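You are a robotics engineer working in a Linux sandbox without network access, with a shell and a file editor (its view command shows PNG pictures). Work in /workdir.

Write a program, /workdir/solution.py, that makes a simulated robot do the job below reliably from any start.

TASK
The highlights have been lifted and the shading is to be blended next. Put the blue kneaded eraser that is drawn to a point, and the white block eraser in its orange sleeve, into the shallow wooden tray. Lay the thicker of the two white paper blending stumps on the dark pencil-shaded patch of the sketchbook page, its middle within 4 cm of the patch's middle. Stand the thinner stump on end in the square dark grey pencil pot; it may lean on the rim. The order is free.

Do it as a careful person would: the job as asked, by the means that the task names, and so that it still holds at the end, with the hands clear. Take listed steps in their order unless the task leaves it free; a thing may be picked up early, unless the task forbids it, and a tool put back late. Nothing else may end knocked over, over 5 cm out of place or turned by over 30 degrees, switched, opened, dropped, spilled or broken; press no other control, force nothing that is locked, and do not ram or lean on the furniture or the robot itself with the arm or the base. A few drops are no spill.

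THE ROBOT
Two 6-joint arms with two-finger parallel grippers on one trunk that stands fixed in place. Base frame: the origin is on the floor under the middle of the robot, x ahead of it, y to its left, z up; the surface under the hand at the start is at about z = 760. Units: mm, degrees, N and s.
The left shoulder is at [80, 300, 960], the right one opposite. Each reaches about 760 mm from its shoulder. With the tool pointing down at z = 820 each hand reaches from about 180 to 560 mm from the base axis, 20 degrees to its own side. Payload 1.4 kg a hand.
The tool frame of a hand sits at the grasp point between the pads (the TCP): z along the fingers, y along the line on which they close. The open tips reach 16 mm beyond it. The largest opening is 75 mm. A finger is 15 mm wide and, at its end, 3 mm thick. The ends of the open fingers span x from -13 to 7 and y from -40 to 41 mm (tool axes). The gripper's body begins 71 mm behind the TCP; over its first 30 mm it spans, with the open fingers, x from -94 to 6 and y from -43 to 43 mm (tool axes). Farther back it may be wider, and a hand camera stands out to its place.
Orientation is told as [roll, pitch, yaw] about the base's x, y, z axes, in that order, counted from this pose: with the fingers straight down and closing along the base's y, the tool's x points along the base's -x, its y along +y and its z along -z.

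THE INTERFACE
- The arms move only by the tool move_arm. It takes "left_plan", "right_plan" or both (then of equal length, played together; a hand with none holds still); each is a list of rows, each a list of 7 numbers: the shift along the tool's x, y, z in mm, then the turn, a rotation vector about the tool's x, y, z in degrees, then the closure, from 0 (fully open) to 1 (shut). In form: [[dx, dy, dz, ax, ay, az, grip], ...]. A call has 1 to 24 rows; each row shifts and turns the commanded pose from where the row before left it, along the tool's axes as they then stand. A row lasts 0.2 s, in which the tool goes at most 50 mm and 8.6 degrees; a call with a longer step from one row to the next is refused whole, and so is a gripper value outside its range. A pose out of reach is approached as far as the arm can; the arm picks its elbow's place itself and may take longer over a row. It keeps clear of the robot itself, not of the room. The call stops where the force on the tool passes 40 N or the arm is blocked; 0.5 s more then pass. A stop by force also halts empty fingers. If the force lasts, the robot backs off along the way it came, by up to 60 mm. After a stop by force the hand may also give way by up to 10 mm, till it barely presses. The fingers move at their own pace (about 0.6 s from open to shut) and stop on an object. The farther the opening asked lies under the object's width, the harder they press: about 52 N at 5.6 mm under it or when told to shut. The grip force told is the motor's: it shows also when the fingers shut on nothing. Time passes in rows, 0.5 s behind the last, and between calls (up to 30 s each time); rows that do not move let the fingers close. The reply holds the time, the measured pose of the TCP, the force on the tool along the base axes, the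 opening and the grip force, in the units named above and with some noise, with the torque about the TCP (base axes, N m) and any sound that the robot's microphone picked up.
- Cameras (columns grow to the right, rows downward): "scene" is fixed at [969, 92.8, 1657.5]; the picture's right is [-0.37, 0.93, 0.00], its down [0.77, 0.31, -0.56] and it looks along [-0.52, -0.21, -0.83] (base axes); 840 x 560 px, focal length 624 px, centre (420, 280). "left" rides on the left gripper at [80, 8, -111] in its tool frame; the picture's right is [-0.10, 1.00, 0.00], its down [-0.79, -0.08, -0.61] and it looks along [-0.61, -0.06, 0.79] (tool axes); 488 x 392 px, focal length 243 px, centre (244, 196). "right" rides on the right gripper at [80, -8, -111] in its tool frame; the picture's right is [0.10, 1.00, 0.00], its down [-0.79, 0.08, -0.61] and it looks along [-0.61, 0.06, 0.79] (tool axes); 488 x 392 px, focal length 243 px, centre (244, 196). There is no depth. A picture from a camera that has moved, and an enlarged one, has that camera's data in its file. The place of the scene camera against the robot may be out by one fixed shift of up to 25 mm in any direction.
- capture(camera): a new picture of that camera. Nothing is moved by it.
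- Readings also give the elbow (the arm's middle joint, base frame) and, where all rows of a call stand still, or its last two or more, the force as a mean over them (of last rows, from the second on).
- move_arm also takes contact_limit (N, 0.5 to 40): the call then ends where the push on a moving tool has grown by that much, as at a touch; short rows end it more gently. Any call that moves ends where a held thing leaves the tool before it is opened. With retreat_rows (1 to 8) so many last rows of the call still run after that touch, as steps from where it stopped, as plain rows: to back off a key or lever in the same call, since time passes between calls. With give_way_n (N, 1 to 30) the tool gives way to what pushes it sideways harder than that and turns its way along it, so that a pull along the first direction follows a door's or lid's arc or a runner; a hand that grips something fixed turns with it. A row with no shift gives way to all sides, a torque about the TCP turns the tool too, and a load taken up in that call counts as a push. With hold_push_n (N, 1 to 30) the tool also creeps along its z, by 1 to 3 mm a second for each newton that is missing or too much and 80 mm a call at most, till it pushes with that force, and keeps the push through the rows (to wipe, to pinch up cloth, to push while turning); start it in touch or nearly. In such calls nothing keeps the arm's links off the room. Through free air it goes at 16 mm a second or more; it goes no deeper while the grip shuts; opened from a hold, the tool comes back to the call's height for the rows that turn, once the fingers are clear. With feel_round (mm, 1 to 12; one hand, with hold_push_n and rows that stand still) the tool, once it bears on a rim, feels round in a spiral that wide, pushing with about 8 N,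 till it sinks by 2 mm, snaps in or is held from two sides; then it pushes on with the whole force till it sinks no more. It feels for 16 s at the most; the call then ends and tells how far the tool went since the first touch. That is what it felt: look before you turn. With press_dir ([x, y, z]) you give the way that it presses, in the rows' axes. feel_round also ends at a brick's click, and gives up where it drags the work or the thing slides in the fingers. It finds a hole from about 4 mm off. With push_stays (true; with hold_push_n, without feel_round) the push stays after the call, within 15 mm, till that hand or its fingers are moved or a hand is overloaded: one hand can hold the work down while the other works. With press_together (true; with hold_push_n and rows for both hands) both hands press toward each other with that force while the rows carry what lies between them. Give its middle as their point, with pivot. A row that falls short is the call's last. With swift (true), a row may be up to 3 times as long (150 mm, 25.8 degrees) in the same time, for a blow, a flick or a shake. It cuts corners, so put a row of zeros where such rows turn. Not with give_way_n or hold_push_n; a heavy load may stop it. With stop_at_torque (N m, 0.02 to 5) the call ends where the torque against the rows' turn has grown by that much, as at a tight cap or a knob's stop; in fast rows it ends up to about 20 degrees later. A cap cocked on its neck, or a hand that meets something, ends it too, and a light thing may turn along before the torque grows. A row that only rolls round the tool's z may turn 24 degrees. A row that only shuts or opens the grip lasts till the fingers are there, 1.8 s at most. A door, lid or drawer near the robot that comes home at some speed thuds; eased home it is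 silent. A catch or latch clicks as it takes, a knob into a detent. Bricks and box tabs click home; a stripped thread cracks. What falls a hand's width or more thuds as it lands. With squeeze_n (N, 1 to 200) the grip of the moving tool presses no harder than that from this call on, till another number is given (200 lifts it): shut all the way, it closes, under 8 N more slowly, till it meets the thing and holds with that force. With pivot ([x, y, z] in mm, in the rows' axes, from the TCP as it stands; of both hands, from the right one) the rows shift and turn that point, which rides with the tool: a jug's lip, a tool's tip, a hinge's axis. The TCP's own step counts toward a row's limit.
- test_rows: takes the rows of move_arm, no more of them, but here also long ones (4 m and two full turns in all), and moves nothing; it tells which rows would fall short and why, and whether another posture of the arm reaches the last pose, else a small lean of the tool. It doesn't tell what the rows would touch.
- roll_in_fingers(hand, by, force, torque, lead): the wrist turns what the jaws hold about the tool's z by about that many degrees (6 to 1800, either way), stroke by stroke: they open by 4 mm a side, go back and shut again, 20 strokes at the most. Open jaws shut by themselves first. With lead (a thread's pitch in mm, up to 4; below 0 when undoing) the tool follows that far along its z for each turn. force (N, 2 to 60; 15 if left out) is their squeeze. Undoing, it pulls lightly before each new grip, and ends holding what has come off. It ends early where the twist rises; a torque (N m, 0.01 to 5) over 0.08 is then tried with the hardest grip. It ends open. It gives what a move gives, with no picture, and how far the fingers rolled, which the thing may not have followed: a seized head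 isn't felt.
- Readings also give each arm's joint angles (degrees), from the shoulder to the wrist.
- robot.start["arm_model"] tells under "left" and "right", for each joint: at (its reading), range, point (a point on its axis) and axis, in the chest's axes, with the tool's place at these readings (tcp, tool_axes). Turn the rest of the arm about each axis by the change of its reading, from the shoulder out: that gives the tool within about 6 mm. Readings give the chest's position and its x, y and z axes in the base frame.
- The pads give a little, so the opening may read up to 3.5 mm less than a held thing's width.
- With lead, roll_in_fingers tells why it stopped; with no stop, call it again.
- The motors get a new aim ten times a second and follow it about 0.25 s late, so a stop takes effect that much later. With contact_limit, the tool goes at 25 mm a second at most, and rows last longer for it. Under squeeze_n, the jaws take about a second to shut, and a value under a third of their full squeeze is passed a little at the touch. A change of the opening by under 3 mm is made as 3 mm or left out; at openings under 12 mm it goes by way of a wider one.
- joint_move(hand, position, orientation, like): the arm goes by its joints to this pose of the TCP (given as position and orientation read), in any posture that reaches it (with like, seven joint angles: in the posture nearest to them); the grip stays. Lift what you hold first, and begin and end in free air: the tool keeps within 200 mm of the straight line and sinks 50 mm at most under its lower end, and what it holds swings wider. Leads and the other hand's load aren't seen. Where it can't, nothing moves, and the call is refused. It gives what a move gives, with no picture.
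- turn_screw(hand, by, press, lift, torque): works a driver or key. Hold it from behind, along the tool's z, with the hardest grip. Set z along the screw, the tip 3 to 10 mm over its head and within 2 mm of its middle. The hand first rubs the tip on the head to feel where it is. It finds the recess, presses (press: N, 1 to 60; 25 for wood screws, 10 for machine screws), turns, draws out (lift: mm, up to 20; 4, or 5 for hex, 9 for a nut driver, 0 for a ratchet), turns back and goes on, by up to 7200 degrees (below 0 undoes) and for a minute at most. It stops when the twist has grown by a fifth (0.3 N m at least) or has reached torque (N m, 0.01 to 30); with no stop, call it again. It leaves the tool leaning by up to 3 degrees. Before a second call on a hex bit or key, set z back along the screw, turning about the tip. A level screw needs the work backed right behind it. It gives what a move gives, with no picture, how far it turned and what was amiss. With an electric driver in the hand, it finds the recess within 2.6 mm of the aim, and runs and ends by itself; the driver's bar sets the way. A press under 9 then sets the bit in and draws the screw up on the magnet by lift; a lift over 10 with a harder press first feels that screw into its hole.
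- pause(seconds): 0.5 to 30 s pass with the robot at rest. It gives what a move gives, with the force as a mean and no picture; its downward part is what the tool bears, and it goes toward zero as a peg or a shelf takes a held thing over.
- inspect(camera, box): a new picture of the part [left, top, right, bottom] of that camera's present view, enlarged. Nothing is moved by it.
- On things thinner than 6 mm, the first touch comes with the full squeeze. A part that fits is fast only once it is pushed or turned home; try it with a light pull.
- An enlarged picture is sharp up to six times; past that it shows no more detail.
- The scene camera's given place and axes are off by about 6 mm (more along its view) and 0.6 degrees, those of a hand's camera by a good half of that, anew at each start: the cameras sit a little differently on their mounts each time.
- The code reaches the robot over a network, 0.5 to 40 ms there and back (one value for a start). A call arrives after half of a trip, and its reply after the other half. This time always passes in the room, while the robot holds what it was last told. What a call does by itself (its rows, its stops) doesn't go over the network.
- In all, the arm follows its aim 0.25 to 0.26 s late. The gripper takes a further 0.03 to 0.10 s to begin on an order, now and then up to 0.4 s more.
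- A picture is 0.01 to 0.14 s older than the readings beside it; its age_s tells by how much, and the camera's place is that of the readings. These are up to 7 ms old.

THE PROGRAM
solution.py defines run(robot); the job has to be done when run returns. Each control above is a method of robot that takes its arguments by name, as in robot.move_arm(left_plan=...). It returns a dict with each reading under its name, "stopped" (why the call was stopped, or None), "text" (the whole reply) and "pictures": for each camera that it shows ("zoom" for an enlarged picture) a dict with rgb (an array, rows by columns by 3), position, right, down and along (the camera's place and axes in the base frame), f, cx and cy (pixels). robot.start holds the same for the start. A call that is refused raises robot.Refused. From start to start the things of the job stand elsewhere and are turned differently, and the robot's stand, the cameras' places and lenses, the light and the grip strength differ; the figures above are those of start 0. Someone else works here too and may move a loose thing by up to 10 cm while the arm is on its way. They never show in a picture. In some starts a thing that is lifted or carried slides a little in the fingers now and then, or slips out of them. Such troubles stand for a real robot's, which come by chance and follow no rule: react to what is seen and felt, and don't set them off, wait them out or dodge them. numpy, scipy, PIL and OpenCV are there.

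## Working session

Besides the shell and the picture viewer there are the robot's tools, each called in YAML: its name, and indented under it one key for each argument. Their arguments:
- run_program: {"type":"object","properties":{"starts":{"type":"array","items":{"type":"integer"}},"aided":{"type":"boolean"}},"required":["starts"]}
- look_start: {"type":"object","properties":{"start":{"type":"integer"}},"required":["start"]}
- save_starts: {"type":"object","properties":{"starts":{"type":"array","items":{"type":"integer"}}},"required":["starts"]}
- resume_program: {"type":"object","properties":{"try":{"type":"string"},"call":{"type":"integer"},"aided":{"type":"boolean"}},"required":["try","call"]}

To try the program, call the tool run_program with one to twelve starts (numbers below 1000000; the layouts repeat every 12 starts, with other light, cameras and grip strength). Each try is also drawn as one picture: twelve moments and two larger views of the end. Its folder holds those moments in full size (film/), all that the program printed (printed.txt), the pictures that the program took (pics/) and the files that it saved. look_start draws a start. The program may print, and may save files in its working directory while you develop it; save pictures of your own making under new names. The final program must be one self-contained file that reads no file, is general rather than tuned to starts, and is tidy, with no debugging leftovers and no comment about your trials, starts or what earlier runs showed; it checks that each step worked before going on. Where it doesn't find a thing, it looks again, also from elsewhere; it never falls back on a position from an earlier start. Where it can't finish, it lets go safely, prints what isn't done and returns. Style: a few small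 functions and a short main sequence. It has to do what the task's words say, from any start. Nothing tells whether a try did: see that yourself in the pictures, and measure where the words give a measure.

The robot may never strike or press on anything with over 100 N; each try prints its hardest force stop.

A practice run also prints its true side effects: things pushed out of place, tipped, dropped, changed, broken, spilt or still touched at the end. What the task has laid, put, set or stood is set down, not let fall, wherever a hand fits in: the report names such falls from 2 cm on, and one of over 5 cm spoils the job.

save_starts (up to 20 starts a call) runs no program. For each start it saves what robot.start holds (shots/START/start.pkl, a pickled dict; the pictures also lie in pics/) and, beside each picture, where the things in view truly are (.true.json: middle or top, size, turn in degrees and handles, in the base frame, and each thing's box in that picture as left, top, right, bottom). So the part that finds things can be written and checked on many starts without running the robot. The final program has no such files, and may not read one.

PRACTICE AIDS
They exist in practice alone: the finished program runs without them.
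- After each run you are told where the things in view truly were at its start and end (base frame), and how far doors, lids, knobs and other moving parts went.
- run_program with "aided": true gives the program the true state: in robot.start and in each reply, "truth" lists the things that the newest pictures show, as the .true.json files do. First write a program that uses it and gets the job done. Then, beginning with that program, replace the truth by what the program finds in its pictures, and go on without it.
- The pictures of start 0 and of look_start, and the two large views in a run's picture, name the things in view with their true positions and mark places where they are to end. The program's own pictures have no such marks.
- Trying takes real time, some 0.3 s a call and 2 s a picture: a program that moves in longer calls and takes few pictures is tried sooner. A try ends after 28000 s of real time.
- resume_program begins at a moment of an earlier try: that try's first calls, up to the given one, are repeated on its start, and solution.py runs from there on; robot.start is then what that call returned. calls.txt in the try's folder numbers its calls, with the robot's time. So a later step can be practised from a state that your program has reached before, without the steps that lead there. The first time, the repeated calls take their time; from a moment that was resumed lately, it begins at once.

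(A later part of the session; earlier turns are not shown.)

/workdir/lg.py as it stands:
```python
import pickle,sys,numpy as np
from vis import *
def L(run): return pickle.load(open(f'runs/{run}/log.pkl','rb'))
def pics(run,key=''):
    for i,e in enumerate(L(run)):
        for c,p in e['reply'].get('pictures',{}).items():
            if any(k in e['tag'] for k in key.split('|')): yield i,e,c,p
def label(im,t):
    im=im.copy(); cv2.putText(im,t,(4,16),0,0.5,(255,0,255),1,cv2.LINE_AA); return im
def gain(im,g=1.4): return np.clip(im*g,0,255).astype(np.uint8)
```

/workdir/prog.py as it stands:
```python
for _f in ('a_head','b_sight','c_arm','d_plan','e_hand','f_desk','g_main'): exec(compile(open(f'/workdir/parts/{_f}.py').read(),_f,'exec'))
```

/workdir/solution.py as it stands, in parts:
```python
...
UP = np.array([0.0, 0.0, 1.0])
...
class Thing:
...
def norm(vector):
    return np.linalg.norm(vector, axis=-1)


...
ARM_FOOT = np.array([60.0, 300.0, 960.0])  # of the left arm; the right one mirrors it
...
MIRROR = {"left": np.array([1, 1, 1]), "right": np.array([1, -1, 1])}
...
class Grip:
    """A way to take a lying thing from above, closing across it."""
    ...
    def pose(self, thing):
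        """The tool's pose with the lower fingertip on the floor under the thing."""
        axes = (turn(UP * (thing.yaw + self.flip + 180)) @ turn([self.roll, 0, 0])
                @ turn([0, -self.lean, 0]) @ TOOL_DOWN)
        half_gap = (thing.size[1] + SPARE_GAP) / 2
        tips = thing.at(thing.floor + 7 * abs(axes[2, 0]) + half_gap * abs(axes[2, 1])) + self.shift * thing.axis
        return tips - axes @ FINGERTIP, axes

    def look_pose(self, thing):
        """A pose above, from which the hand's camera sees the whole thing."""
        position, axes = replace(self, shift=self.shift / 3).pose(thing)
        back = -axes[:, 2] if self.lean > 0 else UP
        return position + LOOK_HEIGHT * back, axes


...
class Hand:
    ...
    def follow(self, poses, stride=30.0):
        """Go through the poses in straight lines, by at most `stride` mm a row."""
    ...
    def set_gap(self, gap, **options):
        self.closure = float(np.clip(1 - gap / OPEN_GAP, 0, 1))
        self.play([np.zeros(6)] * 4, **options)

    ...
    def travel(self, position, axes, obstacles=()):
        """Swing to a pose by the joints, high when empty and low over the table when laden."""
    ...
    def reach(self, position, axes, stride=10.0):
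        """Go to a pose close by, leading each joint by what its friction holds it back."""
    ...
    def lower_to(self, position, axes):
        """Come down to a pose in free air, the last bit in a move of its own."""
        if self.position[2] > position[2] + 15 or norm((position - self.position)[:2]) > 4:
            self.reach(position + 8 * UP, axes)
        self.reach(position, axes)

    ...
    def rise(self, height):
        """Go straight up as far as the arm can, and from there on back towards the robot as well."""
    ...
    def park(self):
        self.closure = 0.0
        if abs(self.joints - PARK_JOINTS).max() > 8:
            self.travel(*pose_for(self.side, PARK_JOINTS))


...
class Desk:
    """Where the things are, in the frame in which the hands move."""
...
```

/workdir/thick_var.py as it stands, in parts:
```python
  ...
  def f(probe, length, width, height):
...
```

```bash
cd /workdir && cat parts/g_main* parts/x_dev* parts/x_fault*; cat build.sh
```

```text
# ---------------------------------------------------------------- the job

SQUEEZE = {"kneaded eraser": 1, "block eraser": 15, "thick stump": 20, "thin stump": 20}  # putty keeps every dent
GAP_WHEN_HELD = {"kneaded eraser": (5, 28), "block eraser": (9, 26), "thick stump": (8.8, 14), "thin stump": (4.5, 8.8)}
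POT_CORNER = 42.0  # how far towards a corner the stump is held where it passes the rim
ATTEMPTS = 6


def places_for(desk, name):
    """Where a thing may end, and from what height it is brought down there."""
    thing, goal = desk.things[name], desk.things[GOALS[name]]
    if goal.name == "pot":
        return standing_places(thing, goal, desk.view.origin), POT_APPROACH
    return goal_places(thing, goal, desk.obstacles(name)), CARRY_HEIGHT


def halfway_places(desk, name):
    """Free places on the cloth from which the thing can be taken to its goal with a plain grip."""
    thing, obstacles = desk.things[name], desk.obstacles(name)
    onward, grip = choose_grip(thing, *places_for(desk, name), obstacles, anywhere=True)
    middles, spots = square(DESK, 300, 25), []
    middles = middles[(desk.outline.find_simplex(middles[:, None, :2] + np.transpose(oval(170, 170))) >= 0).all(-1)]
    footprint = np.meshgrid(np.linspace(-1, 1, 11) * (thing.size[0] / 2 + 25), np.linspace(-40, 40, 7))
    for yaw in range(0, 360, 20) if grip else ():
        free = np.nan_to_num(cloth(desk.view.prober(middles, heading(yaw), False)(*footprint, 0))).mean(-1)
        position, axes = grip.pose(Thing(name, np.zeros(2), yaw))
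        costs = 20 * (1 - free) + strain(grip.side, middles * [1, 1, 0] + position, axes[None], 32, obstacles)
        spots += [(middles[i, :2], yaw + flip, onward + costs[i])
                  for i in np.argsort(costs)[:12] if free[i] > 0.9 for flip in (0, 180)]
    return lying_places(thing, spots, obstacles) if spots else None


def plan(desk, name, failed):
    """A grip for the thing, and places to lay it halfway if its goal is awkward to reach in one go."""
    thing, obstacles = desk.things[name], desk.obstacles(name)
    cost, grip = choose_grip(thing, *places_for(desk, name), obstacles, failed)
    if cost > 3.5 and (halfway := halfway_places(desk, name)):
        detour, other_grip = choose_grip(thing, halfway, CARRY_HEIGHT, obstacles, failed)
        if detour + 0.5 < cost:
            return other_grip, halfway
    if grip is None:
        raise Setback(f"neither hand can take the {name} there")
    return grip, None


def approach(desk, name):
    """Bring a hand over the thing, planning anew if it has been moved meanwhile."""
    failed = list(desk.tried[name])
    for _ in range(4):
        grip, halfway = plan(desk, name, failed)
        desk.tried[name] = failed + [grip]
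        hand = desk.hands[grip.side]
        for other in desk.hands.values():
            if other is not hand:
                other.park()
        hand.travel(*grip.look_pose(desk.things[name]))
        eye = desk.check(hand, name)
        thing = desk.things[name]
        if eye is not None and joint_room(grip.side, *grip.pose(thing)) > 2:
            return hand, grip, eye, halfway
    raise Setback(f"the {name} does not stay within reach")


def pick(hand, thing, grip, eye):
    """Come down over the thing, steering by the hand's camera, feel for what it lies on, and take it."""
    hand.set_gap(thing.size[1] + SPARE_GAP, squeeze_n=SQUEEZE[thing.name])
    confirmed = False
    for height in (75, 45, 24):
        position, axes = grip.pose(thing)
        hand.lower_to(position + height * UP, axes)
        view = hand.view()
        seen = sight(view, thing, 15, lenience=0.78, aligned=True)
        if seen and (abs(thing.local(seen.xy)) < [24, 12]).all():
            thing, eye, confirmed = seen, view.origin, True
    if not confirmed:
        raise Setback(f"from close by, the {thing.name} does not show under the fingers")
    error = hand.touch_along(*grip.pose(thing), thing.at(thing.floor + thing.size[2] / 2) - eye)
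    thing = replace(thing, xy=thing.xy + error[:2], floor=thing.floor + error[2])
    source = hand.position, hand.axes
    hand.shut()
    if not GAP_WHEN_HELD[thing.name][0] < hand.gap < GAP_WHEN_HELD[thing.name][1]:
        raise Setback(f"the fingers did not close on the {thing.name}")
    middle, axes = held_at(*source, thing)
    hand.load = Load((middle, axes), middle + np.outer(np.linspace(-0.5, 0.5, 7), axes[:, 0] * thing.size[0]), source)
    hand.rise(CARRY_HEIGHT)


def destination(desk, hand, name, places, rise):
    _, position, axes = best_place(hand.side, hand.load.held, places, rise, desk.obstacles(name), hand.axes)
    if position is None:
        raise Setback(f"the hand cannot set the {name} down there")
    return position, axes


def lay(desk, hand, name):
    """Look at the goal from over its near end, and set the thing down on it."""
    for _ in range(4):
        position, axes = destination(desk, hand, name, *places_for(desk, name))
        lookout = desk.things[GOALS[name]].at(position[2] + CARRY_HEIGHT) + 35 * axes[:, 0] * [1, 1, 0]
        if not np.isfinite(strain(hand.side, lookout, axes, 30, desk.obstacles(name))):
            lookout = position + CARRY_HEIGHT * UP
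        hand.travel(lookout, axes, desk.obstacles(name))
        if desk.check(hand, GOALS[name]) is not None:
            return hand.set_down(*destination(desk, hand, name, *places_for(desk, name)), desk.obstacles(name))
    raise Setback(f"the {GOALS[name]} does not stay in place")


def hover_over_pot(desk, hand, name):
    """Hold the stump upright over the pot; returns the pose that stands it inside, and a view of both."""
    for _ in range(4):
        position, axes = destination(desk, hand, name, *places_for(desk, name))
        hand.travel(position + POT_APPROACH * UP, axes, desk.obstacles(name))
        hand.reach(position + POT_APPROACH * UP, axes)
        known, view = desk.things["pot"], desk.overview()
        seen = sight(view, replace(known, floor=TABLE), 130, lenience=0.75)
        if seen is None:
            break
        desk.things["pot"] = seen
        if norm(seen.xy - known.xy) < 15:
            return position + np.append(seen.xy - known.xy, 0), axes, view
    raise Setback("the pot is not where it was")


def stand(desk, hand, name):
    """Steer the stump's foot into the pot by the scene camera, and let go once it bears on the bottom."""
    planned, axes, view = hover_over_pot(desk, hand, name)
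    foot, top = sorted(hand.load.points[[0, -1]], key=lambda end: (axes @ end)[2])
    upward = (top - foot) / norm(top - foot)
    position, errors = planned, []
    for height in (POT_APPROACH, 116):
        if height != POT_APPROACH:
            hand.lower_to(position + height * UP, axes)
            view = desk.overview()
        if (error := foot_error(view, hand.position + hand.axes @ foot, hand.axes @ upward)) is not None:
            errors.append(error)
            position = planned - min(errors, key=lambda error: error[2])  # a dim end may look short, but not long
            hand.reach(position + height * UP, axes)
    # Let go far from the corner, the stump would topple onto the rim and its foot would skid.
    lean = axes @ upward * [1, 1, 0]
    hand.lower_to(position + 36 * UP, axes)
    hand.touch_along(position, axes, desk.things["pot"].at(TABLE + 116) - view.origin,
                     onward=lean * (POT_CORNER / norm(lean) - SIZES["pot"][2]))
    hand.rise(1)
    hand.let_go()


def transfer(desk, name):
    for needed in (GOALS[name], name):
        if needed not in desk.things:
            desk.search(needed)
    desk.laid.discard(name)
    desk.doubted.append(replace(desk.things[name]))
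    hand, grip, eye, halfway = approach(desk, name)
    pick(hand, desk.things[name], grip, eye)
    desk.doubted.clear()
    desk.settle()
    if not halfway and np.isinf(best_place(hand.side, hand.load.held, *places_for(desk, name), desk.obstacles(name))[0]):
        halfway = halfway_places(desk, name)
    if halfway:
        hand.set_down(*destination(desk, hand, name, halfway, CARRY_HEIGHT), desk.obstacles(name))
        desk.tried[name].clear()
    else:
        (stand if GOALS[name] == "pot" else lay)(desk, hand, name)
        desk.laid.add(name)


def back_off(desk, name):
    """After a setback, put back what a hand still holds, and lift it clear."""
    for hand in desk.hands.values():
        with suppress(Setback):
            if hand.load:
                hand.set_gap(0)
                hand.rise(max(0, TABLE + 140 - (hand.position + hand.load.points @ hand.axes.T)[:, 2].min()))
                hand.set_down(*hand.load.source, desk.obstacles(name))
        with suppress(Setback):
            if hand.load or hand.position[2] < TABLE + 100:
                hand.let_go()


def run(robot):
    desk = Desk(robot)
    desk.survey()
    for name in [name for _ in range(2) for name in GOALS for _ in range(ATTEMPTS // 2)]:
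        if desk.is_done(name):
            continue
        try:
            transfer(desk, name)
        except Setback as setback:
            print(f"Setback with the {name}: {setback}")
            back_off(desk, name)
        desk.survey()
    for name, goal in GOALS.items():
        print(f"The {name} is at the {goal}." if name in desk.arrived else f"Not done: the {name} is not at the {goal}.")
# dev only
import pickle, sys, time
LOG=[]; LAST={}
NAMES={'kneaded eraser':'pointed kneaded eraser','block eraser':'white block eraser','thick stump':'thick blending stump','thin stump':'thin blending stump','tray':'wooden tool tray','pot':'pencil pot','book':'sketchbook','phone':'mobile phone'}
DBG=open('dbg.txt','w'); CUR=['']
def dbg(*a): print(len(LOG)-1,*a,file=DBG,flush=True)
def stack():
    f=sys._getframe(2); o=[]
    while f and f.f_code.co_name!='run':
        if f.f_code.co_name[0] not in '<_' and f.f_code.co_name not in('f','w','keep'): o.append(f.f_code.co_name)
        f=f.f_back
    return '/'.join(o[::-1])
class Spy:
    def __init__(s,r): s.r=r; s.start=r.start; s.Refused=r.Refused; s.keep('start',{},r.start)
    def keep(s,n,k,rep):
        T={t['name']:t for t in rep.get('truth') or []}
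        for a,b in NAMES.items():
            if b in T:
                t={x:y for x,y in T[b].items() if x not in('name','size')}
                if a in LAST and a!=CUR[0] and norm(np.subtract(t['centre'],LAST[a]['centre']))>4: dbg('MOVED',a,np.subtract(t['centre'],LAST[a]['centre']),stack())
                LAST[a]=t
        LOG.append(dict(call=n,args=k,tag=stack()+':'+CUR[0],truth=dict(LAST),reply={a:b for a,b in rep.items() if a not in('truth','text')}))
        if rep.get('stopped'): dbg('STOP',rep['stopped'],stack())
    def __getattr__(s,n):
        def f(**k):
            rep=getattr(s.r,n)(**k); s.keep(n,k,rep); return rep
        return f
def tell(t):
    if t is None: return 'None'
    if t.name in LAST:
        T=LAST[t.name]; u=Thing(t.name,np.array(T['centre'][:2]),T.get('yaw',t.yaw)); d=u.local(t.xy)
        return f'{t.name[:5]} {t.score:.2f} ({d[0]:.0f},{d[1]:.0f},{(t.yaw-u.yaw+45)%90-45:.0f})'
    return f'{t.name[:5]} {t.score:.2f} {t.xy.round()} {t.yaw:.0f}'
def wrap(owner,name,after):
    g=getattr(owner,name) if owner else globals()[name]
    def w(*a,**k):
        r=g(*a,**k); after(r,*a,**k); return r
    if owner: setattr(owner,name,w)
    else: globals()[name]=w
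wrap(None,'sight',lambda r,v,t,*a,**k: 'recognise' in stack() or dbg(' sight',stack().split('/')[-1],tell(r)))
wrap(None,'recognise',lambda r,v,t: dbg(' recog',tell(r),r and r.floor-FLOOR))
wrap(None,'foot_error',lambda r,v,f,a: dbg(' foot',None if r is None else r.round(),f.round(),LAST.get('thin stump')))
wrap(None,'plan',lambda r,d,n,f: dbg('plan',n,*vars(r[0]).values(),'RELAY' if r[1] else ''))
wrap(Desk,'survey',lambda r,d: dbg('survey',d.shift.round(),sorted(x[:5] for x in d.arrived),'|'.join(tell(t) for t in d.things.values())))
wrap(Hand,'touch_down',lambda r,h,p,a: dbg(' touch',(h.position-p).round(),h.gap))
wrap(None,'pick',lambda r,h,*a: dbg(' gap',h.gap))
_transfer=transfer
def transfer(desk,name):
    CUR[0]=name
    try: _transfer(desk,name)
    except Setback as e: dbg('SETBACK',e); raise
_run=run
def run(robot):
    try: _run(Spy(robot))
    finally:
        for n in GOALS:
            if n in LAST:
                T=LAST[n]; g=LAST.get(GOALS[n])
                dbg('end',n,Thing('tray',np.array(g['centre'][:2]),g['yaw']).local(T['centre']).round() if g else T['centre'],T['centre'][2],T.get('foot_top_z'))
        pickle.dump(LOG,open('log.pkl','wb'))
# dev only: injected faults (beliefs displaced as if things were moved; fingers opened as if a thing slipped)
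RNG=[None]; DONE=set()
def once(key,p):
    if key in DONE: return False
    DONE.add(key); return RNG[0].random()<p
def displace(desk,name,why,spin=40):
    t=desk.things[name]; d=heading(RNG[0].uniform(0,360))[:2]*RNG[0].uniform(25,100); y=RNG[0].uniform(-spin,spin)
    desk.things[name]=replace(t,xy=t.xy+d,yaw=t.yaw+y); dbg('FAULT',why,name,d.round(),round(y))
_approach=approach
def approach(desk,name):
    if once(('move',name),P_MOVE): displace(desk,name,'moved')
    r=_approach(desk,name)
    if once(('late',name),P_LATE):
        t=desk.things[name]; d=heading(RNG[0].uniform(0,360))[:2]*RNG[0].uniform(15,45); t.xy=t.xy+d; dbg('FAULT late',name,d.round())
    if name!='thick stump' and once(('goal',name),P_GOAL): displace(desk,GOALS[name],'goal',15)
    return r
_play=Hand.play
def play(self,rows,**o):
    if self.load and len(rows)>6 and 'travel' in stack() and once(('slip',CUR[0]),P_SLIP):
        k=int(RNG[0].integers(1,len(rows)*0.7)); _play(self,rows[:k],**o); dbg('FAULT slip',CUR[0],self.position.round())
        for g in (0.3,1.0): self.note(self.robot.move_arm(**{f'{self.side}_plan':[[0.]*6+[g]]*8}))
        self.aim=self.position,self.axes; raise Setback('slipped (injected)')
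    return _play(self,rows,**o)
Hand.play=play
_run2=run
def run(robot):
    RNG[0]=np.random.default_rng(int(abs(robot.start['pictures']['scene']['f']*1000)))
    _run2(robot)
cd /workdir; cat parts/{a_head,b_sight,c_arm,d_plan,e_hand,f_desk,g_main}.py > solution.py
[ -n "$1" ] && cat parts/x_dev.py >> solution.py
[ "$1" = fault ] && echo "P_MOVE,P_LATE,P_GOAL,P_SLIP=$2" >> solution.py && cat parts/x_fault.py >> solution.py
python -m py_compile solution.py; wc -l solution.py
```

```bash
cd /workdir; cat runs/020_start64/dbg.txt; cat data.py; cat t_foot.py; cat t_scn.py; ls runs | tail -30
```

```text
6 survey [0. 0.] [] headp 1.00 [583. 304.] -8|tray 0.94 (-25,-10,0)|patch 0.92 [608.  75.] 84|pot 0.82 (19,5,-0)|knead 1.00 (-1,-19,0)|block 0.88 (7,-18,-1)|thick 0.94 (-1,20,-1)|thin  0.78 (-16,8,2)
6 plan kneaded eraser left -4 180 30 0 
9  recog knead 1.00 (12,-3,0) 0.0
10 SETBACK a pose is out of reach
16 survey [11. 20.] [] headp 1.00 [597. 316.] -9|tray 0.89 (-3,-18,0)|patch 0.95 [619.  93.] 84|pot 0.88 (-1,16,1)|knead 0.85 (12,-1,0)|block 0.90 (12,3,-0)|thick 0.93 (-12,0,-1)|thin  0.77 (-1,-8,3)
16 plan kneaded eraser left -4 180 40 0 
19  recog knead 1.00 (14,-5,0) 0.0
23  sight pick knead 1.00 (7,-4,0)
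26  sight pick knead 1.00 (5,-6,0)
29  sight pick knead 1.00 (6,-7,0)
35  touch [ 2. -1. 14.] 47.9
45  touch [ 2. -1. -6.] 47.9
47 SETBACK the fingers did not close on the kneaded eraser
56 survey [12. 19.] [] headp 1.00 [598. 323.] -10|tray 0.90 (6,-18,0)|patch 1.00 [622.  92.] 84|pot 0.82 (-0,17,-0)|block 0.90 (13,3,-1)|thick 0.94 (-11,1,-2)|thin  0.77 (-0,-9,2)
60 plan kneaded eraser left -4 0 40 -12 
62  recog knead 1.00 (-10,5,0) 0.0
66  sight pick knead 1.00 (-3,4,0)
69  sight pick knead 0.99 (-1,6,0)
72  sight pick knead 1.00 (0,6,0)
79  touch [ 0. -1.  9.] 47.6
88  touch [ 1. -0. -0.] 47.6
91 STOP stopped in row 6 (left hand): the held thing left the tool; the commanded pose is now the measured one transfer/transfer/pick/rise/reach/follow/play
91 SETBACK stopped in row 6 (left hand): the held thing left the tool; the commanded pose is now the measured one
101 survey [12. 19.] [] headp 1.00 [586. 321.] -7|tray 0.87 (2,-19,-1)|patch 0.89 [623.  96.] 82|pot 0.81 (-0,17,-3)|block 0.90 (13,3,-1)|thick 0.94 (-12,1,-1)|thin  0.76 (-1,-9,2)
101 plan block eraser right 0 180 0 0 
104  recog block 1.00 (-8,11,0) 0.0
108  sight pick block 1.00 (-10,12,-0)
111  sight pick block 1.00 (-11,11,0)
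114  sight pick block 1.00 (-11,9,-0)
124  touch [-1. -1.  0.] 45.4
127  gap 20.7
129  recog tray 0.77 (19,1,3) 0.0
141  touch [-0.  0.  6.] 20.7
150  sight survey block 1.00 (-6,2,-3)
150 survey [ 3. 26.] ['block'] headp 1.00 [573. 326.] -5|tray 0.88 (6,-9,0)|patch 0.89 [614. 103.] 82|pot 0.84 (-7,8,-0)|knead 1.00 (7,7,0)|block 1.00 (-6,2,-3)|thick 0.94 (-3,-5,-1)|thin  0.76 (9,-2,2)
150 plan thick stump right 50 0 40 6 
153  recog thick 0.86 (-25,-11,4) 8.0
153 plan thick stump right 50 0 46 6 
155  recog thick 0.79 (-28,-9,4) 8.0
159  sight pick thick 0.65 (-20,-5,5)
162  sight pick None
165  sight pick thick 0.61 (-37,-13,6)
170  touch [-1. -1.  9.] 35.6
180  touch [ 2.  1. -2.] 35.6
183  gap 10.6
185  recog patch 0.67 [611. 110.] 85 8.0
189 MOVED kneaded eraser [-1.  4.  1.] transfer/transfer/lay/set_down/touch_down/reach/follow/play
190 MOVED kneaded eraser [-1.  6.  0.] transfer/transfer/lay/set_down/touch_down/reach/follow/play
196  touch [ 2.  0. 18.] 10.6
205  sight survey block 1.00 (-10,6,-2)
205  sight survey thick 0.89 (-16,-5,-1)
205 survey [ 5. 32.] ['block', 'thick'] headp 1.00 [585. 336.] -7|tray 0.87 (10,-10,0)|patch 0.83 [616. 108.] 83|pot 0.87 (-12,10,-1)|knead 1.00 (13,9,0)|block 1.00 (-10,6,-2)|thick 0.89 (-16,-5,-1)|thin  0.75 (13,-6,2)
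205 plan thin stump left -42 0 0 0 
208  recog thin  1.00 (-8,-2,-2) 0.0
212  sight pick thin  0.73 (-5,1,-2)
215  sight pick thin  0.77 (-6,3,-2)
218  sight pick thin  0.77 (-7,4,-1)
227  touch [ 0. -0.  1.] 31.9
230  gap 6.7
236  sight hover_over_pot pot 0.82 (-13,9,-2)
236  foot None [452. 186. 917.] {'centre': [459.0, 176.0, 976.0], 'yaw': 140.0, 'tilt': 79, 'foot_top_z': [911.0, 1040.0]}
242  foot None [448. 188. 879.] {'centre': [456.0, 178.0, 938.0], 'yaw': 142.0, 'tilt': 79, 'foot_top_z': [874.0, 1003.0]}
254  touch [1. 0. 5.] 6.7
255 MOVED pot [4. 0. 3.] transfer/transfer/stand/touch_along/lower_to/reach/follow/play
257 MOVED pot [ 4. -5. -3.] transfer/transfer/stand/touch_along/touch_down/reach/follow/play
262  touch [ 1. -0. -0.] 6.7
272  sight survey block 1.00 (-8,8,-2)
272  sight survey thick 0.87 (-15,-2,-1)
272 survey [ 7. 31.] ['block', 'thick', 'thin '] headp 1.00 [596. 330.] -10|tray 0.85 (14,-13,-1)|patch 0.83 [618. 106.] 83|pot 0.74 (-8,14,-1)|knead 1.00 (14,7,0)|block 1.00 (-8,8,-2)|thick 0.87 (-15,-2,-1)
272 plan kneaded eraser left -4 180 40 0 
275  recog knead 0.93 (9,-10,0) 0.0
275 plan kneaded eraser left -4 180 40 -6 
277  recog knead 0.96 (8,-7,0) 0.0
281  sight pick knead 0.95 (4,-7,0)
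284  sight pick knead 1.00 (-1,-7,0)
287  sight pick knead 0.95 (2,-6,0)
293  touch [-1.  1.  7.] 47.9
302  touch [ 1.  1. -3.] 47.9
302 MOVED thick stump [-4.  6.  0.] transfer/transfer/pick/shut/set_gap/play
305 SETBACK it slipped from the fingers
315  sight survey block 1.00 (-2,7,-3)
315  sight survey thick 0.94 (-13,-3,-1)
315 survey [ 9. 25.] ['block', 'thick', 'thin '] headp 1.00 [597. 318.] -7|tray 0.88 (4,-15,0)|patch 0.83 [623. 100.] 82|pot 0.77 (-2,16,-2)|knead 0.85 (15,2,0)|block 1.00 (-2,7,-3)|thick 0.94 (-13,-3,-1)
315 plan kneaded eraser left -4 180 30 -6 RELAY
318  recog knead 0.99 (10,-9,0) 0.0
318 plan kneaded eraser left -4 180 20 -12 RELAY
320  recog knead 0.99 (7,-6,0) 0.0
324  sight pick knead 1.00 (6,-5,0)
327  sight pick knead 1.00 (-0,-6,0)
330  sight pick knead 0.99 (-2,-7,0)
342  touch [ 7. -4.  4.] 46.8
354  touch [ 3. -1. -3.] 49.6
354 MOVED thick stump [-6.  8.  0.] transfer/transfer/pick/shut/set_gap/play
357  gap 17.1
371  touch [-0.  0.  2.] 17.1
380  sight survey block 1.00 (-2,7,-3)
380  sight survey thick 0.93 (-12,-1,-1)
380 survey [ 9. 25.] ['block', 'thin '] headp 1.00 [597. 318.] -8|tray 0.87 (4,-15,0)|patch 0.93 [620. 100.] 83|pot 0.73 (-2,16,-2)|knead 1.00 (14,-1,0)|block 1.00 (-2,7,-3)|thick 0.93 (-12,-1,-2)
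380 plan kneaded eraser right -4 180 0 0 
383  recog knead 1.00 (6,9,0) 0.0
387  sight pick knead 1.00 (5,10,0)
390  sight pick knead 1.00 (4,11,0)
393  sight pick knead 1.00 (3,10,0)
403  touch [ 1. -3. -0.] 48.7
406  gap 19.9
408  recog tray 0.73 (5,-3,1) 0.0
422  touch [ 2. -1.  2.] 9.8
431  sight survey knead 0.99 (7,5,0)
431  sight survey block 1.00 (-8,4,-3)
431  sight survey thick 0.92 (-10,-7,-1)
431 survey [ 3. 29.] ['block', 'knead', 'thin '] headp 1.00 [595. 329.] -10|tray 0.87 (13,-9,0)|patch 0.93 [615. 104.] 83|pot 0.77 (-7,11,-2)|knead 0.99 (7,5,0)|block 1.00 (-8,4,-3)|thick 0.92 (-10,-7,-1)
431 plan thick stump left -20 180 30 0 
434  recog thick 0.96 (-11,4,1) 0.0
435 SETBACK a pose is out of reach
441  sight survey knead 0.99 (9,2,0)
441  sight survey block 1.00 (-6,8,-3)
441 survey [ 7. 28.] ['block', 'knead', 'thick', 'thin '] headp 1.00 [584. 328.] -7|tray 0.92 (7,-13,0)|patch 0.93 [617. 106.] 84|pot 0.75 (-5,15,-2)|knead 0.99 (9,2,0)|block 1.00 (-6,8,-3)|thick 0.79 (-13,-4,-1)
441 plan thick stump left 0 180 40 0 
444  recog thick 0.92 (-13,3,2) 0.0
448  sight pick thick 0.71 (-12,6,0)
451  sight pick thick 0.81 (-10,6,-1)
454  sight pick thick 0.67 (-10,5,2)
460  touch [ 1. -1. 10.] 36.1
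469  touch [ 3. -1. -1.] 36.1
472  gap 10.6
474  recog patch 0.85 [612.  97.] 86 0.0
481  touch [-0. -1. 26.] 10.6
490  sight survey knead 0.99 (4,-2,0)
490  sight survey block 1.00 (-0,6,-3)
490  sight survey thick 0.91 (-8,-2,0)
490 survey [ 7. 22.] ['block', 'knead', 'thick', 'thin '] headp 1.00 [584. 324.] -7|tray 0.89 (2,-14,0)|patch 0.80 [618.  99.] 85|pot 0.73 (1,13,-2)|knead 0.99 (4,-2,0)|block 1.00 (-0,6,-3)|thick 0.91 (-8,-2,0)
490 end kneaded eraser [-38.  -9.] 773.0 None
490 end block eraser [43. -2.] 770.0 [764.0, 777.0]
490 end thick stump [620.0, 103.0, 771.0] 771.0 [763.0, 779.0]
490 end thin stump [21. 28.] 825.0 [763.0, 888.0]
from lg import *
import glob
def stitched(run):
    T=list(pics(run,'tile')); P=[t[3] for t in T]
    p=dict(P[0]); p['rgb']=np.vstack([np.hstack([P[0]['rgb'],P[1]['rgb']]),np.hstack([P[2]['rgb'],P[3]['rgb']])])
    return p,T[-1][1]['truth']
from data import *
from prog import *
import re,ast
B=[]
for f in sorted(glob.glob('runs/01[0-9]*/dbg.txt')+glob.glob('runs/0[2-9]*/dbg.txt')):
    r=f.split('/')[1]
    if len(sys.argv)>1 and r<sys.argv[1]: continue
    lines=open(f).read().split('\n')
    if not any(' foot ' in l and 'centre' in l for l in lines): continue
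    LL=L(r); cam=np.array(LL[0]['reply']['pictures']['scene']['position']) if 'scene' in LL[0]['reply'].get('pictures',{}) else None
    if cam is None: continue
    o=[]
    for l in lines:
        m=re.search(r'sight hover_over_pot pot \S+ \((\S+),(\S+),',l)
        if m: d=np.array([float(m[1]),float(m[2]),0])
        m=re.match(r'(\d+)  foot \[(.*?)\] \[(.*?)\] (\{.*\})',l)
        if m:
            P=LL[int(m[1])]['truth']['pot']; dp=turn(UP*P['yaw'])@d
            est=np.array(m[2].split(),float)+np.array(m[3].split(),float); T=ast.literal_eval(m[4])
            line=(est-cam)/norm(est-cam); side=np.cross(line,UP); side/=norm(side); up=np.cross(side,line)
            c=[]
            for s in (1,-1):
                a=s*heading(T['yaw'])*np.cos(np.radians(T['tilt']))+UP*np.sin(np.radians(T['tilt']))
                e=est-dp-(np.array(T['centre'])-65*a); c.append((e@up/(a@up),e@side))
            b=min(c,key=lambda c:np.hypot(c[0]-8,c[1])); o.append(np.round(b)); B.append(b)
    print(r,'slope %.2f'%(norm(line[:2])/-line[2]),*o)
B=np.array(B); print(np.median(B,0),B.std(0))
# usage: t_scn.py run:idx[:name] ... -> crops of stitched scene pictures round a thing (or hand pictures)
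from data import *
ims=[]
for a in sys.argv[1:]:
    run,i,*n=a.split(':'); LL=L(run); i=int(i); P=LL[i]['reply']['pictures']
    if 'zoom' in P:
        R=[LL[j]['reply']['pictures']['zoom'] for j in range(i-3,i+1)]
        p=dict(R[0],rgb=np.vstack([np.hstack([R[0]['rgb'],R[1]['rgb']]),np.hstack([R[2]['rgb'],R[3]['rgb']])]))
        T=LL[i]['truth']; k=next(k for k in T if k.startswith(n[0])); c=np.array(T[k]['centre'])+[0,0,50*(k=='pot')]
        u=project(p,c).astype(int); u=np.clip(u,[200,160],[1680-200,1120-160]); im=p['rgb'][u[1]-160:u[1]+160,u[0]-200:u[0]+200]
    else: im=list(P.values())[0]['rgb'][:320,44:444]
    ims.append(label(gain(im,1.25),a[9:]))
sheet(ims,min(4,len(ims)),'v/a.png')
011_start28
011_start29
012_start22
013_start28
014_start28
015_start35
015_start38
015_start40
015_start41
016_start35
016_start40
016_start48
016_start49
017_start43
017_start45
017_start47
017_start48
017_start52
018_start1001
018_start1002
018_start1004
018_start1006
018_start1009
018_start1011
019_start4
019_start50
019_start51
019_start54
020_start54
020_start64
```

```bash
cd /workdir && cat lg.py prog.py; cat > t_touch.py <<'E'
from data import *
import sys
for r in sys.argv[1:]:
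    LL=L(r); cur=[]; tag=None
    for i,l in enumerate(LL):
        if 'touch_down' in l['tag'] and l['call']=='move_arm':
            side='left' if 'left_plan' in l['args'] else 'right'
            if not cur:
                p=LL[i-1]['reply']; cur.append((p[side+'_position'][2],p[side+'_force'][2])); i0=i; tag=l['tag']
            rep=l['reply']; cur.append((rep[side+'_position'][2],rep[side+'_force'][2])); pos=rep[side+'_position']
        elif cur:
            print(r[4:],i0,tag.split(':')[1][:5],tag.split('/')[2][:5],side[0],np.round(pos[:2]),' '.join('%.1f(%.0f)'%c for c in cur)); cur=[]
E
python t_touch.py 020_start64 017_start52 019_start4
```

```text
import pickle,sys,numpy as np
from vis import *
def L(run): return pickle.load(open(f'runs/{run}/log.pkl','rb'))
def pics(run,key=''):
    for i,e in enumerate(L(run)):
        for c,p in e['reply'].get('pictures',{}).items():
            if any(k in e['tag'] for k in key.split('|')): yield i,e,c,p
def label(im,t):
    im=im.copy(); cv2.putText(im,t,(4,16),0,0.5,(255,0,255),1,cv2.LINE_AA); return im
def gain(im,g=1.4): return np.clip(im*g,0,255).astype(np.uint8)
for _f in ('a_head','b_sight','c_arm','d_plan','e_hand','f_desk','g_main'): exec(compile(open(f'/workdir/parts/{_f}.py').read(),_f,'exec'))Traceback (most recent call last):
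  File "/workdir/t_touch.py", line 9, in <module>
    p=LL[i-1]['reply']; cur.append((p[side+'_position'][2],p[side+'_force'][2])); i0=i; tag=l['tag']
                                    ~^^^^^^^^^^^^^^^^^^
KeyError: 'left_position'
```

```bash
cd /workdir && sed -i "s/p=LL\[i-1\]\['reply'\]; cur/p=next(LL[j]['reply'] for j in range(i-1,-1,-1) if side+'_position' in LL[j]['reply']); cur/" t_touch.py && python t_touch.py 020_start64 017_start52 019_start4
```

```text
start64 30 knead pick l [610.  90.] 807.5(-2) 807.1(1) 801.5(0) 791.7(1) 792.6(0) 790.2(1) 792.3(0)
start64 39 knead pick l [583.  78.] 804.5(1) 798.3(1) 792.6(2) 788.7(2) 786.8(2) 786.3(2) 786.4(2) 786.6(2)
start64 73 knead pick l [610.  94.] 809.2(3) 801.8(1) 800.0(1) 796.4(2) 793.3(1) 791.9(3) 791.8(3) 792.2(2)
start64 83 knead pick l [594.  86.] 800.8(2) 794.3(2) 795.2(2) 791.7(2) 791.4(2) 791.8(3) 791.8(2)
start64 115 block pick r [320. -74.] 803.1(2) 799.1(1) 796.5(0) 793.3(1) 789.1(2) 785.7(2) 782.0(1) 779.0(3) 778.8(4) 778.3(6) 779.5(-0)
start64 133 block lay r [465. -59.] 806.4(2) 801.5(2) 797.1(1) 792.6(1) 790.6(2) 786.6(2) 784.8(1) 784.2(2) 784.0(4) 784.6(2)
start64 166 thick pick r [659. -19.] 807.2(1) 802.3(1) 796.7(-1) 796.3(-0) 796.1(-0) 796.1(1)
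start64 174 thick pick r [625. -22.] 805.9(2) 803.5(2) 798.2(0) 797.5(-0) 794.2(1) 793.4(3) 793.4(2) 794.2(2)
start64 189 thick lay r [577.  60.] 807.9(3) 805.3(1) 802.9(2) 800.5(2) 796.6(2) 793.3(2) 793.5(4) 793.2(3) 795.2(-0)
start64 219 thin  pick l [231. -64.] 799.9(2) 796.1(0) 793.0(0) 789.0(1) 785.4(1) 782.6(2) 780.0(3) 779.7(5) 779.6(6) 780.1(1)
start64 245 thin  stand l [457. 181.] 904.3(2) 900.9(3) 897.8(2) 891.7(1) 888.4(4) 884.0(-2) 879.0(2) 874.2(2) 873.5(6) 873.3(4) 873.5(2)
start64 258 thin  stand l [478. 162.] 880.2(1) 878.3(4) 874.2(2) 873.6(2) 873.1(3) 873.4(2)
start64 288 knead pick l [596. 105.] 805.6(2) 796.8(1) 791.4(1) 787.1(2) 786.6(3) 786.6(4) 787.9(0)
start64 297 knead pick l [585.  95.] 796.7(2) 791.3(2) 787.5(-0) 784.5(0) 784.1(2) 783.6(5) 784.5(2)
start64 331 knead pick l [597. 110.] 816.4(-0) 813.7(1) 808.1(1) 806.7(1) 804.9(1) 802.5(2) 797.5(2) 791.9(2) 790.0(2) 784.8(1) 784.0(2) 785.0(3) 788.4(1)
start64 346 knead pick l [591. 110.] 800.0(1) 796.3(0) 795.7(1) 793.5(0) 787.8(0) 787.4(0) 784.8(1) 784.6(4) 784.6(3) 785.8(-1)
start64 361 knead set_d l [318. -31.] 810.0(2) 806.0(1) 800.9(-0) 799.5(2) 796.1(1) 791.7(2) 789.8(1) 786.1(2) 783.3(3) 783.2(5) 783.1(8) 783.7(3)
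start64 394 knead pick r [329. -18.] 800.6(1) 797.5(1) 794.3(2) 790.6(1) 787.7(0) 784.2(1) 781.5(2) 778.5(1) 778.0(4) 778.0(4) 778.9(2)
start64 412 knead lay r [ 463. -160.] 805.2(1) 803.3(0) 799.9(2) 797.5(2) 793.4(2) 788.1(1) 784.9(3) 782.4(3) 780.1(3) 779.7(4) 779.5(4) 781.5(0)
start64 455 thick pick l [599. 111.] 801.5(1) 794.6(1) 788.5(1) 786.4(2) 786.3(3) 786.2(2) 788.0(-1)
start64 464 thick pick l [583. 100.] 799.8(2) 797.8(1) 796.2(1) 787.8(1) 788.2(2) 786.8(0) 787.3(-0)
start64 478 thick lay l [603.  89.] 810.2(-1) 803.4(1) 806.0(1) 804.8(0) 804.2(-1)
start52 17 knead pick l [596.  85.] 813.6(2) 795.9(0) 786.6(1) 785.8(5) 785.8(1) 786.2(3)
start52 29 knead lay l [471. -68.] 805.7(-0) 801.8(0) 798.6(0) 792.0(2) 791.1(2) 787.1(2) 783.9(2) 784.1(1) 784.1(2) 784.5(1)
start52 57 block pick r [310. -74.] 802.4(2) 798.6(0) 793.0(1) 787.8(1) 783.6(1) 779.6(2) 778.8(4) 778.5(6) 779.1(3)
start52 73 block lay r [ 452. -133.] 803.7(0) 798.1(1) 792.8(1) 784.8(2) 783.0(2) 782.6(2) 782.4(5) 782.6(3)
start52 98 thick pick r [628. -27.] 821.2(-1) 811.1(0) 811.5(1) 806.7(0) 800.7(1) 798.1(0) 793.5(3) 793.3(2) 793.1(3) 794.9(2)
start52 114 thick lay r [567.  43.] 811.9(0) 803.2(1) 801.3(0) 800.0(1) 796.2(1) 792.5(3) 792.8(2) 791.7(2) 792.6(2)
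start52 141 thin  pick l [228. -71.] 795.4(1) 791.8(-2) 786.4(-1) 784.1(1) 780.8(2) 780.5(5) 780.7(5) 780.9(2)
start52 167 thin  stand l [447. 170.] 904.4(0) 897.2(1) 891.4(2) 887.1(2) 881.8(2) 879.2(4) 878.8(6) 878.6(4) 879.0(3)
start52 178 thin  stand l [467. 152.] 887.1(2) 881.1(3) 878.8(4) 878.8(5) 878.3(6) 879.1(1)
start4 19 knead pick l [623.  93.] 801.2(1) 798.3(2) 793.3(-0) 787.2(2) 786.4(2) 786.8(4) 787.2(1)
start4 28 knead pick l [602.  87.] 790.3(-0) 787.7(1) 786.9(1) 786.7(4) 786.5(2)
start4 39 knead lay l [459. -82.] 802.7(2) 798.3(0) 793.7(2) 789.6(2) 787.0(3) 787.6(1) 786.5(5) 787.5(2)
start4 67 block pick r [315. -78.] 801.4(0) 798.6(2) 794.5(2) 790.6(2) 786.3(2) 781.8(1) 778.8(3) 778.6(4) 778.5(7) 779.1(3)
start4 86 block lay r [ 451. -132.] 805.3(1) 802.4(2) 798.5(-0) 795.1(1) 790.8(2) 787.0(2) 783.7(2) 783.3(3) 782.8(7) 783.7(2)
start4 126 thick pick r [609.   7.] 809.1(3) 802.7(0) 798.0(2) 796.5(1) 793.7(1) 793.4(2) 793.2(4) 795.0(-0)
start4 136 thick pick r [594.   5.] 806.1(2) 802.5(2) 796.9(2) 793.9(1) 793.3(2) 793.1(2) 794.1(1)
start4 163 thick pick r [646. -20.] 808.8(1) 805.7(2) 802.9(0) 803.4(1) 797.4(-2) 794.1(3) 792.7(2) 793.6(-0) 795.5(-1)
start4 174 thick pick r [621. -24.] 805.8(2) 800.5(0) 796.0(1) 793.4(0) 791.6(1) 791.1(3) 791.3(4) 792.2(1)
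start4 188 thick lay r [554.  71.] 804.9(2) 798.9(2) 795.0(1) 793.3(2) 792.9(2) 792.6(2) 793.1(2)
start4 213 thin  pick l [ 214. -108.] 792.9(1) 788.5(-1) 781.3(1) 780.8(2) 780.9(3) 781.3(1)
start4 239 thin  pick l [229. -72.] 794.0(2) 785.6(-1) 780.9(3) 780.6(4) 780.2(6) 781.0(3)
start4 263 thin  stand l [452. 166.] 916.6(3) 912.2(2) 907.7(1) 901.3(3) 895.1(3) 890.4(4) 884.6(3) 881.9(4) 881.4(4) 881.2(5) 881.6(0)
start4 276 thin  stand l [466. 149.] 889.1(1) 883.7(2) 881.4(5) 881.2(4) 881.0(5) 881.4(1)
```

```bash
cd /workdir && cat > parts/x_touch.py <<'E'
def old_touch(self, position, axes):
    heights = [self.position[2]]
    while len(heights) < 3 or heights[-3] - heights[-1] > 1.5:
        self.reach(np.append(position[:2], heights[-1] - 3.5), axes)
        heights.append(self.position[2])
    return heights
def new_touch(self, position, axes):
    step = norm(position - ARM_FOOT * MIRROR[self.side]) / 110
    self.reach(np.append(position[:2], self.position[2] - step), axes)
    heights = [self.position[2]]
    while len(heights) < 3 or heights[-3] - heights[-1] > 1.5:
        self.follow([(self.aim[0] - step * UP, self.aim[1])])
        heights.append(self.position[2])
    return heights
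def run(robot):
    desk=Desk(robot); rng=np.random.default_rng(0)
    for h in desk.hands.values(): h.park()
    for side,th,g in (('left',Thing('kneaded eraser',np.array([612.,150]),-20),Grip('left',-4,180,40,0)),
                      ('right',Thing('thick stump',np.array([640.,-60]),20),Grip('right',0,180,46,6)),
                      ('left',Thing('block eraser',np.array([330.,60]),0),Grip('left',0,180,0,0))):
        h=desk.hands[side]
        try:
            h.travel(*g.look_pose(th)); h.set_gap(45)
            for k in range(10):
                p,a=g.pose(replace(th,xy=th.xy+rng.uniform(-8,8,2)))
                h.lower_to(p+(28 if k%4<2 else 14)*UP,a)
                H=(new_touch if k%2 else old_touch)(h,p,a)
                print(side,'new' if k%2 else 'old',(h.position-p).round(1),np.round(np.array(H)-p[2],1),robot.pause(seconds=0.5)[side+'_force'])
                h.rise(40)
            h.rise(60)
        except Setback as e: print(e)
        h.park()
E
cat parts/{a_head,b_sight,c_arm,d_plan,e_hand,f_desk,g_main,x_touch}.py > solution.py
python - <<'E'
from data import *
LL=L('020_start64'); print(LL[6]['truth'])
E
```

```text
{'kneaded eraser': {'centre': [613.0, 102.0, 773.0], 'corners': [[635.0, 106.0, 771.0], [638.0, 111.0, 771.0], [603.0, 111.0, 774.0], [600.0, 90.0, 771.0]], 'top_z': 782.0}, 'block eraser': {'centre': [330.0, -84.0, 766.0], 'yaw': -16.0, 'tilt': 0, 'foot_top_z': [760.0, 773.0]}, 'thick stump': {'centre': [685.0, -25.0, 771.0], 'yaw': 178.0, 'tilt': 0, 'foot_top_z': [766.0, 777.0]}, 'thin stump': {'centre': [223.0, -17.0, 764.0], 'yaw': 106.0, 'tilt': 0, 'foot_top_z': [760.0, 768.0]}, 'tray': {'centre': [462.0, -117.0, 769.0], 'yaw': 82.0, 'tilt': 0, 'foot_top_z': [760.0, 778.0]}, 'pot': {'centre': [439.0, 175.0, 809.0], 'yaw': -91.0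, 'tilt': 0, 'foot_top_z': [760.0, 858.0]}, 'book': {'centre': [724.0, -20.0, 763.0], 'yaw': 177.0, 'tilt': 0, 'foot_top_z': [760.0, 765.0]}, 'phone': {'centre': [745.0, 94.0, 771.0], 'yaw': 177.0, 'tilt': 0, 'foot_top_z': [766.0, 777.0]}}
```

look_start:
  start: 64

```text
clock: 0.0
left_position: [398.0, 301.3, 885.5]
left_orientation: [-0.1, -0.2, -0.1]
left_force: [0.3, 0.4, 1.1]
left_moment: [-0.01, -0.01, 0.02]
left_finger_gap: 75.0
left_grip_force: 0.0
left_joint angles: [-0.2, 26.7, 0.0, 93.1, 59.9, 89.8, -0.3]
left_elbow: [199.0, 301.0, 1195.9]
right_position: [398.5, -299.6, 884.7]
right_orientation: [-0.4, -0.3, 0.6]
right_force: [-0.9, 0.3, -0.4]
right_moment: [0.01, -0.03, 0.0]
right_finger_gap: 75.0
right_grip_force: 0.1
right_joint angles: [0.3, 26.8, 0.0, 93.2, 59.7, 90.4, -0.3]
right_elbow: [199.0, -299.1, 1196.2]
chest position: [0.0, -0.0, 960.2]
chest axes: [[1.0, 0.0, 0.0], [0.0, 1.0, 0.0], [0.0, 0.0, 1.0]]
pictures: runs/021_start64/pics/000_scene.png, runs/021_start64/pics/000_right.png, runs/021_start64/pics/000_left.png
```

View /workdir/runs/021_start64/pics/000_scene.png

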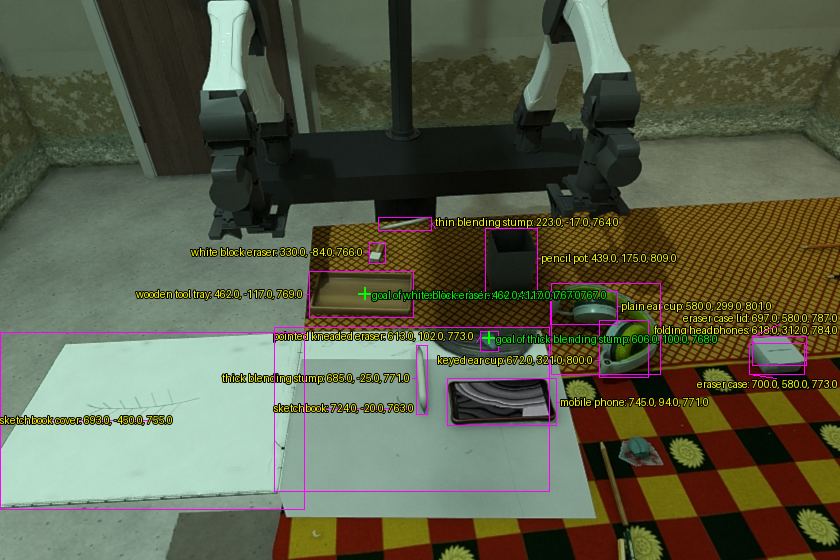

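```bash
cd /workdir && sed -i "s/np.array(\[612.,150\]),-20/np.array([612.,60]),5/; s/np.array(\[640.,-60\]),20),Grip('right',0,180,46,6)/np.array([650.,-90]),0),Grip('right',0,180,46,6)/; s/np.array(\[330.,60\]),0/np.array([330.,50]),0/" parts/x_touch.py && cat parts/{a_head,b_sight,c_arm,d_plan,e_hand,f_desk,g_main,x_touch}.py > solution.py
```

```text
(no output)
```

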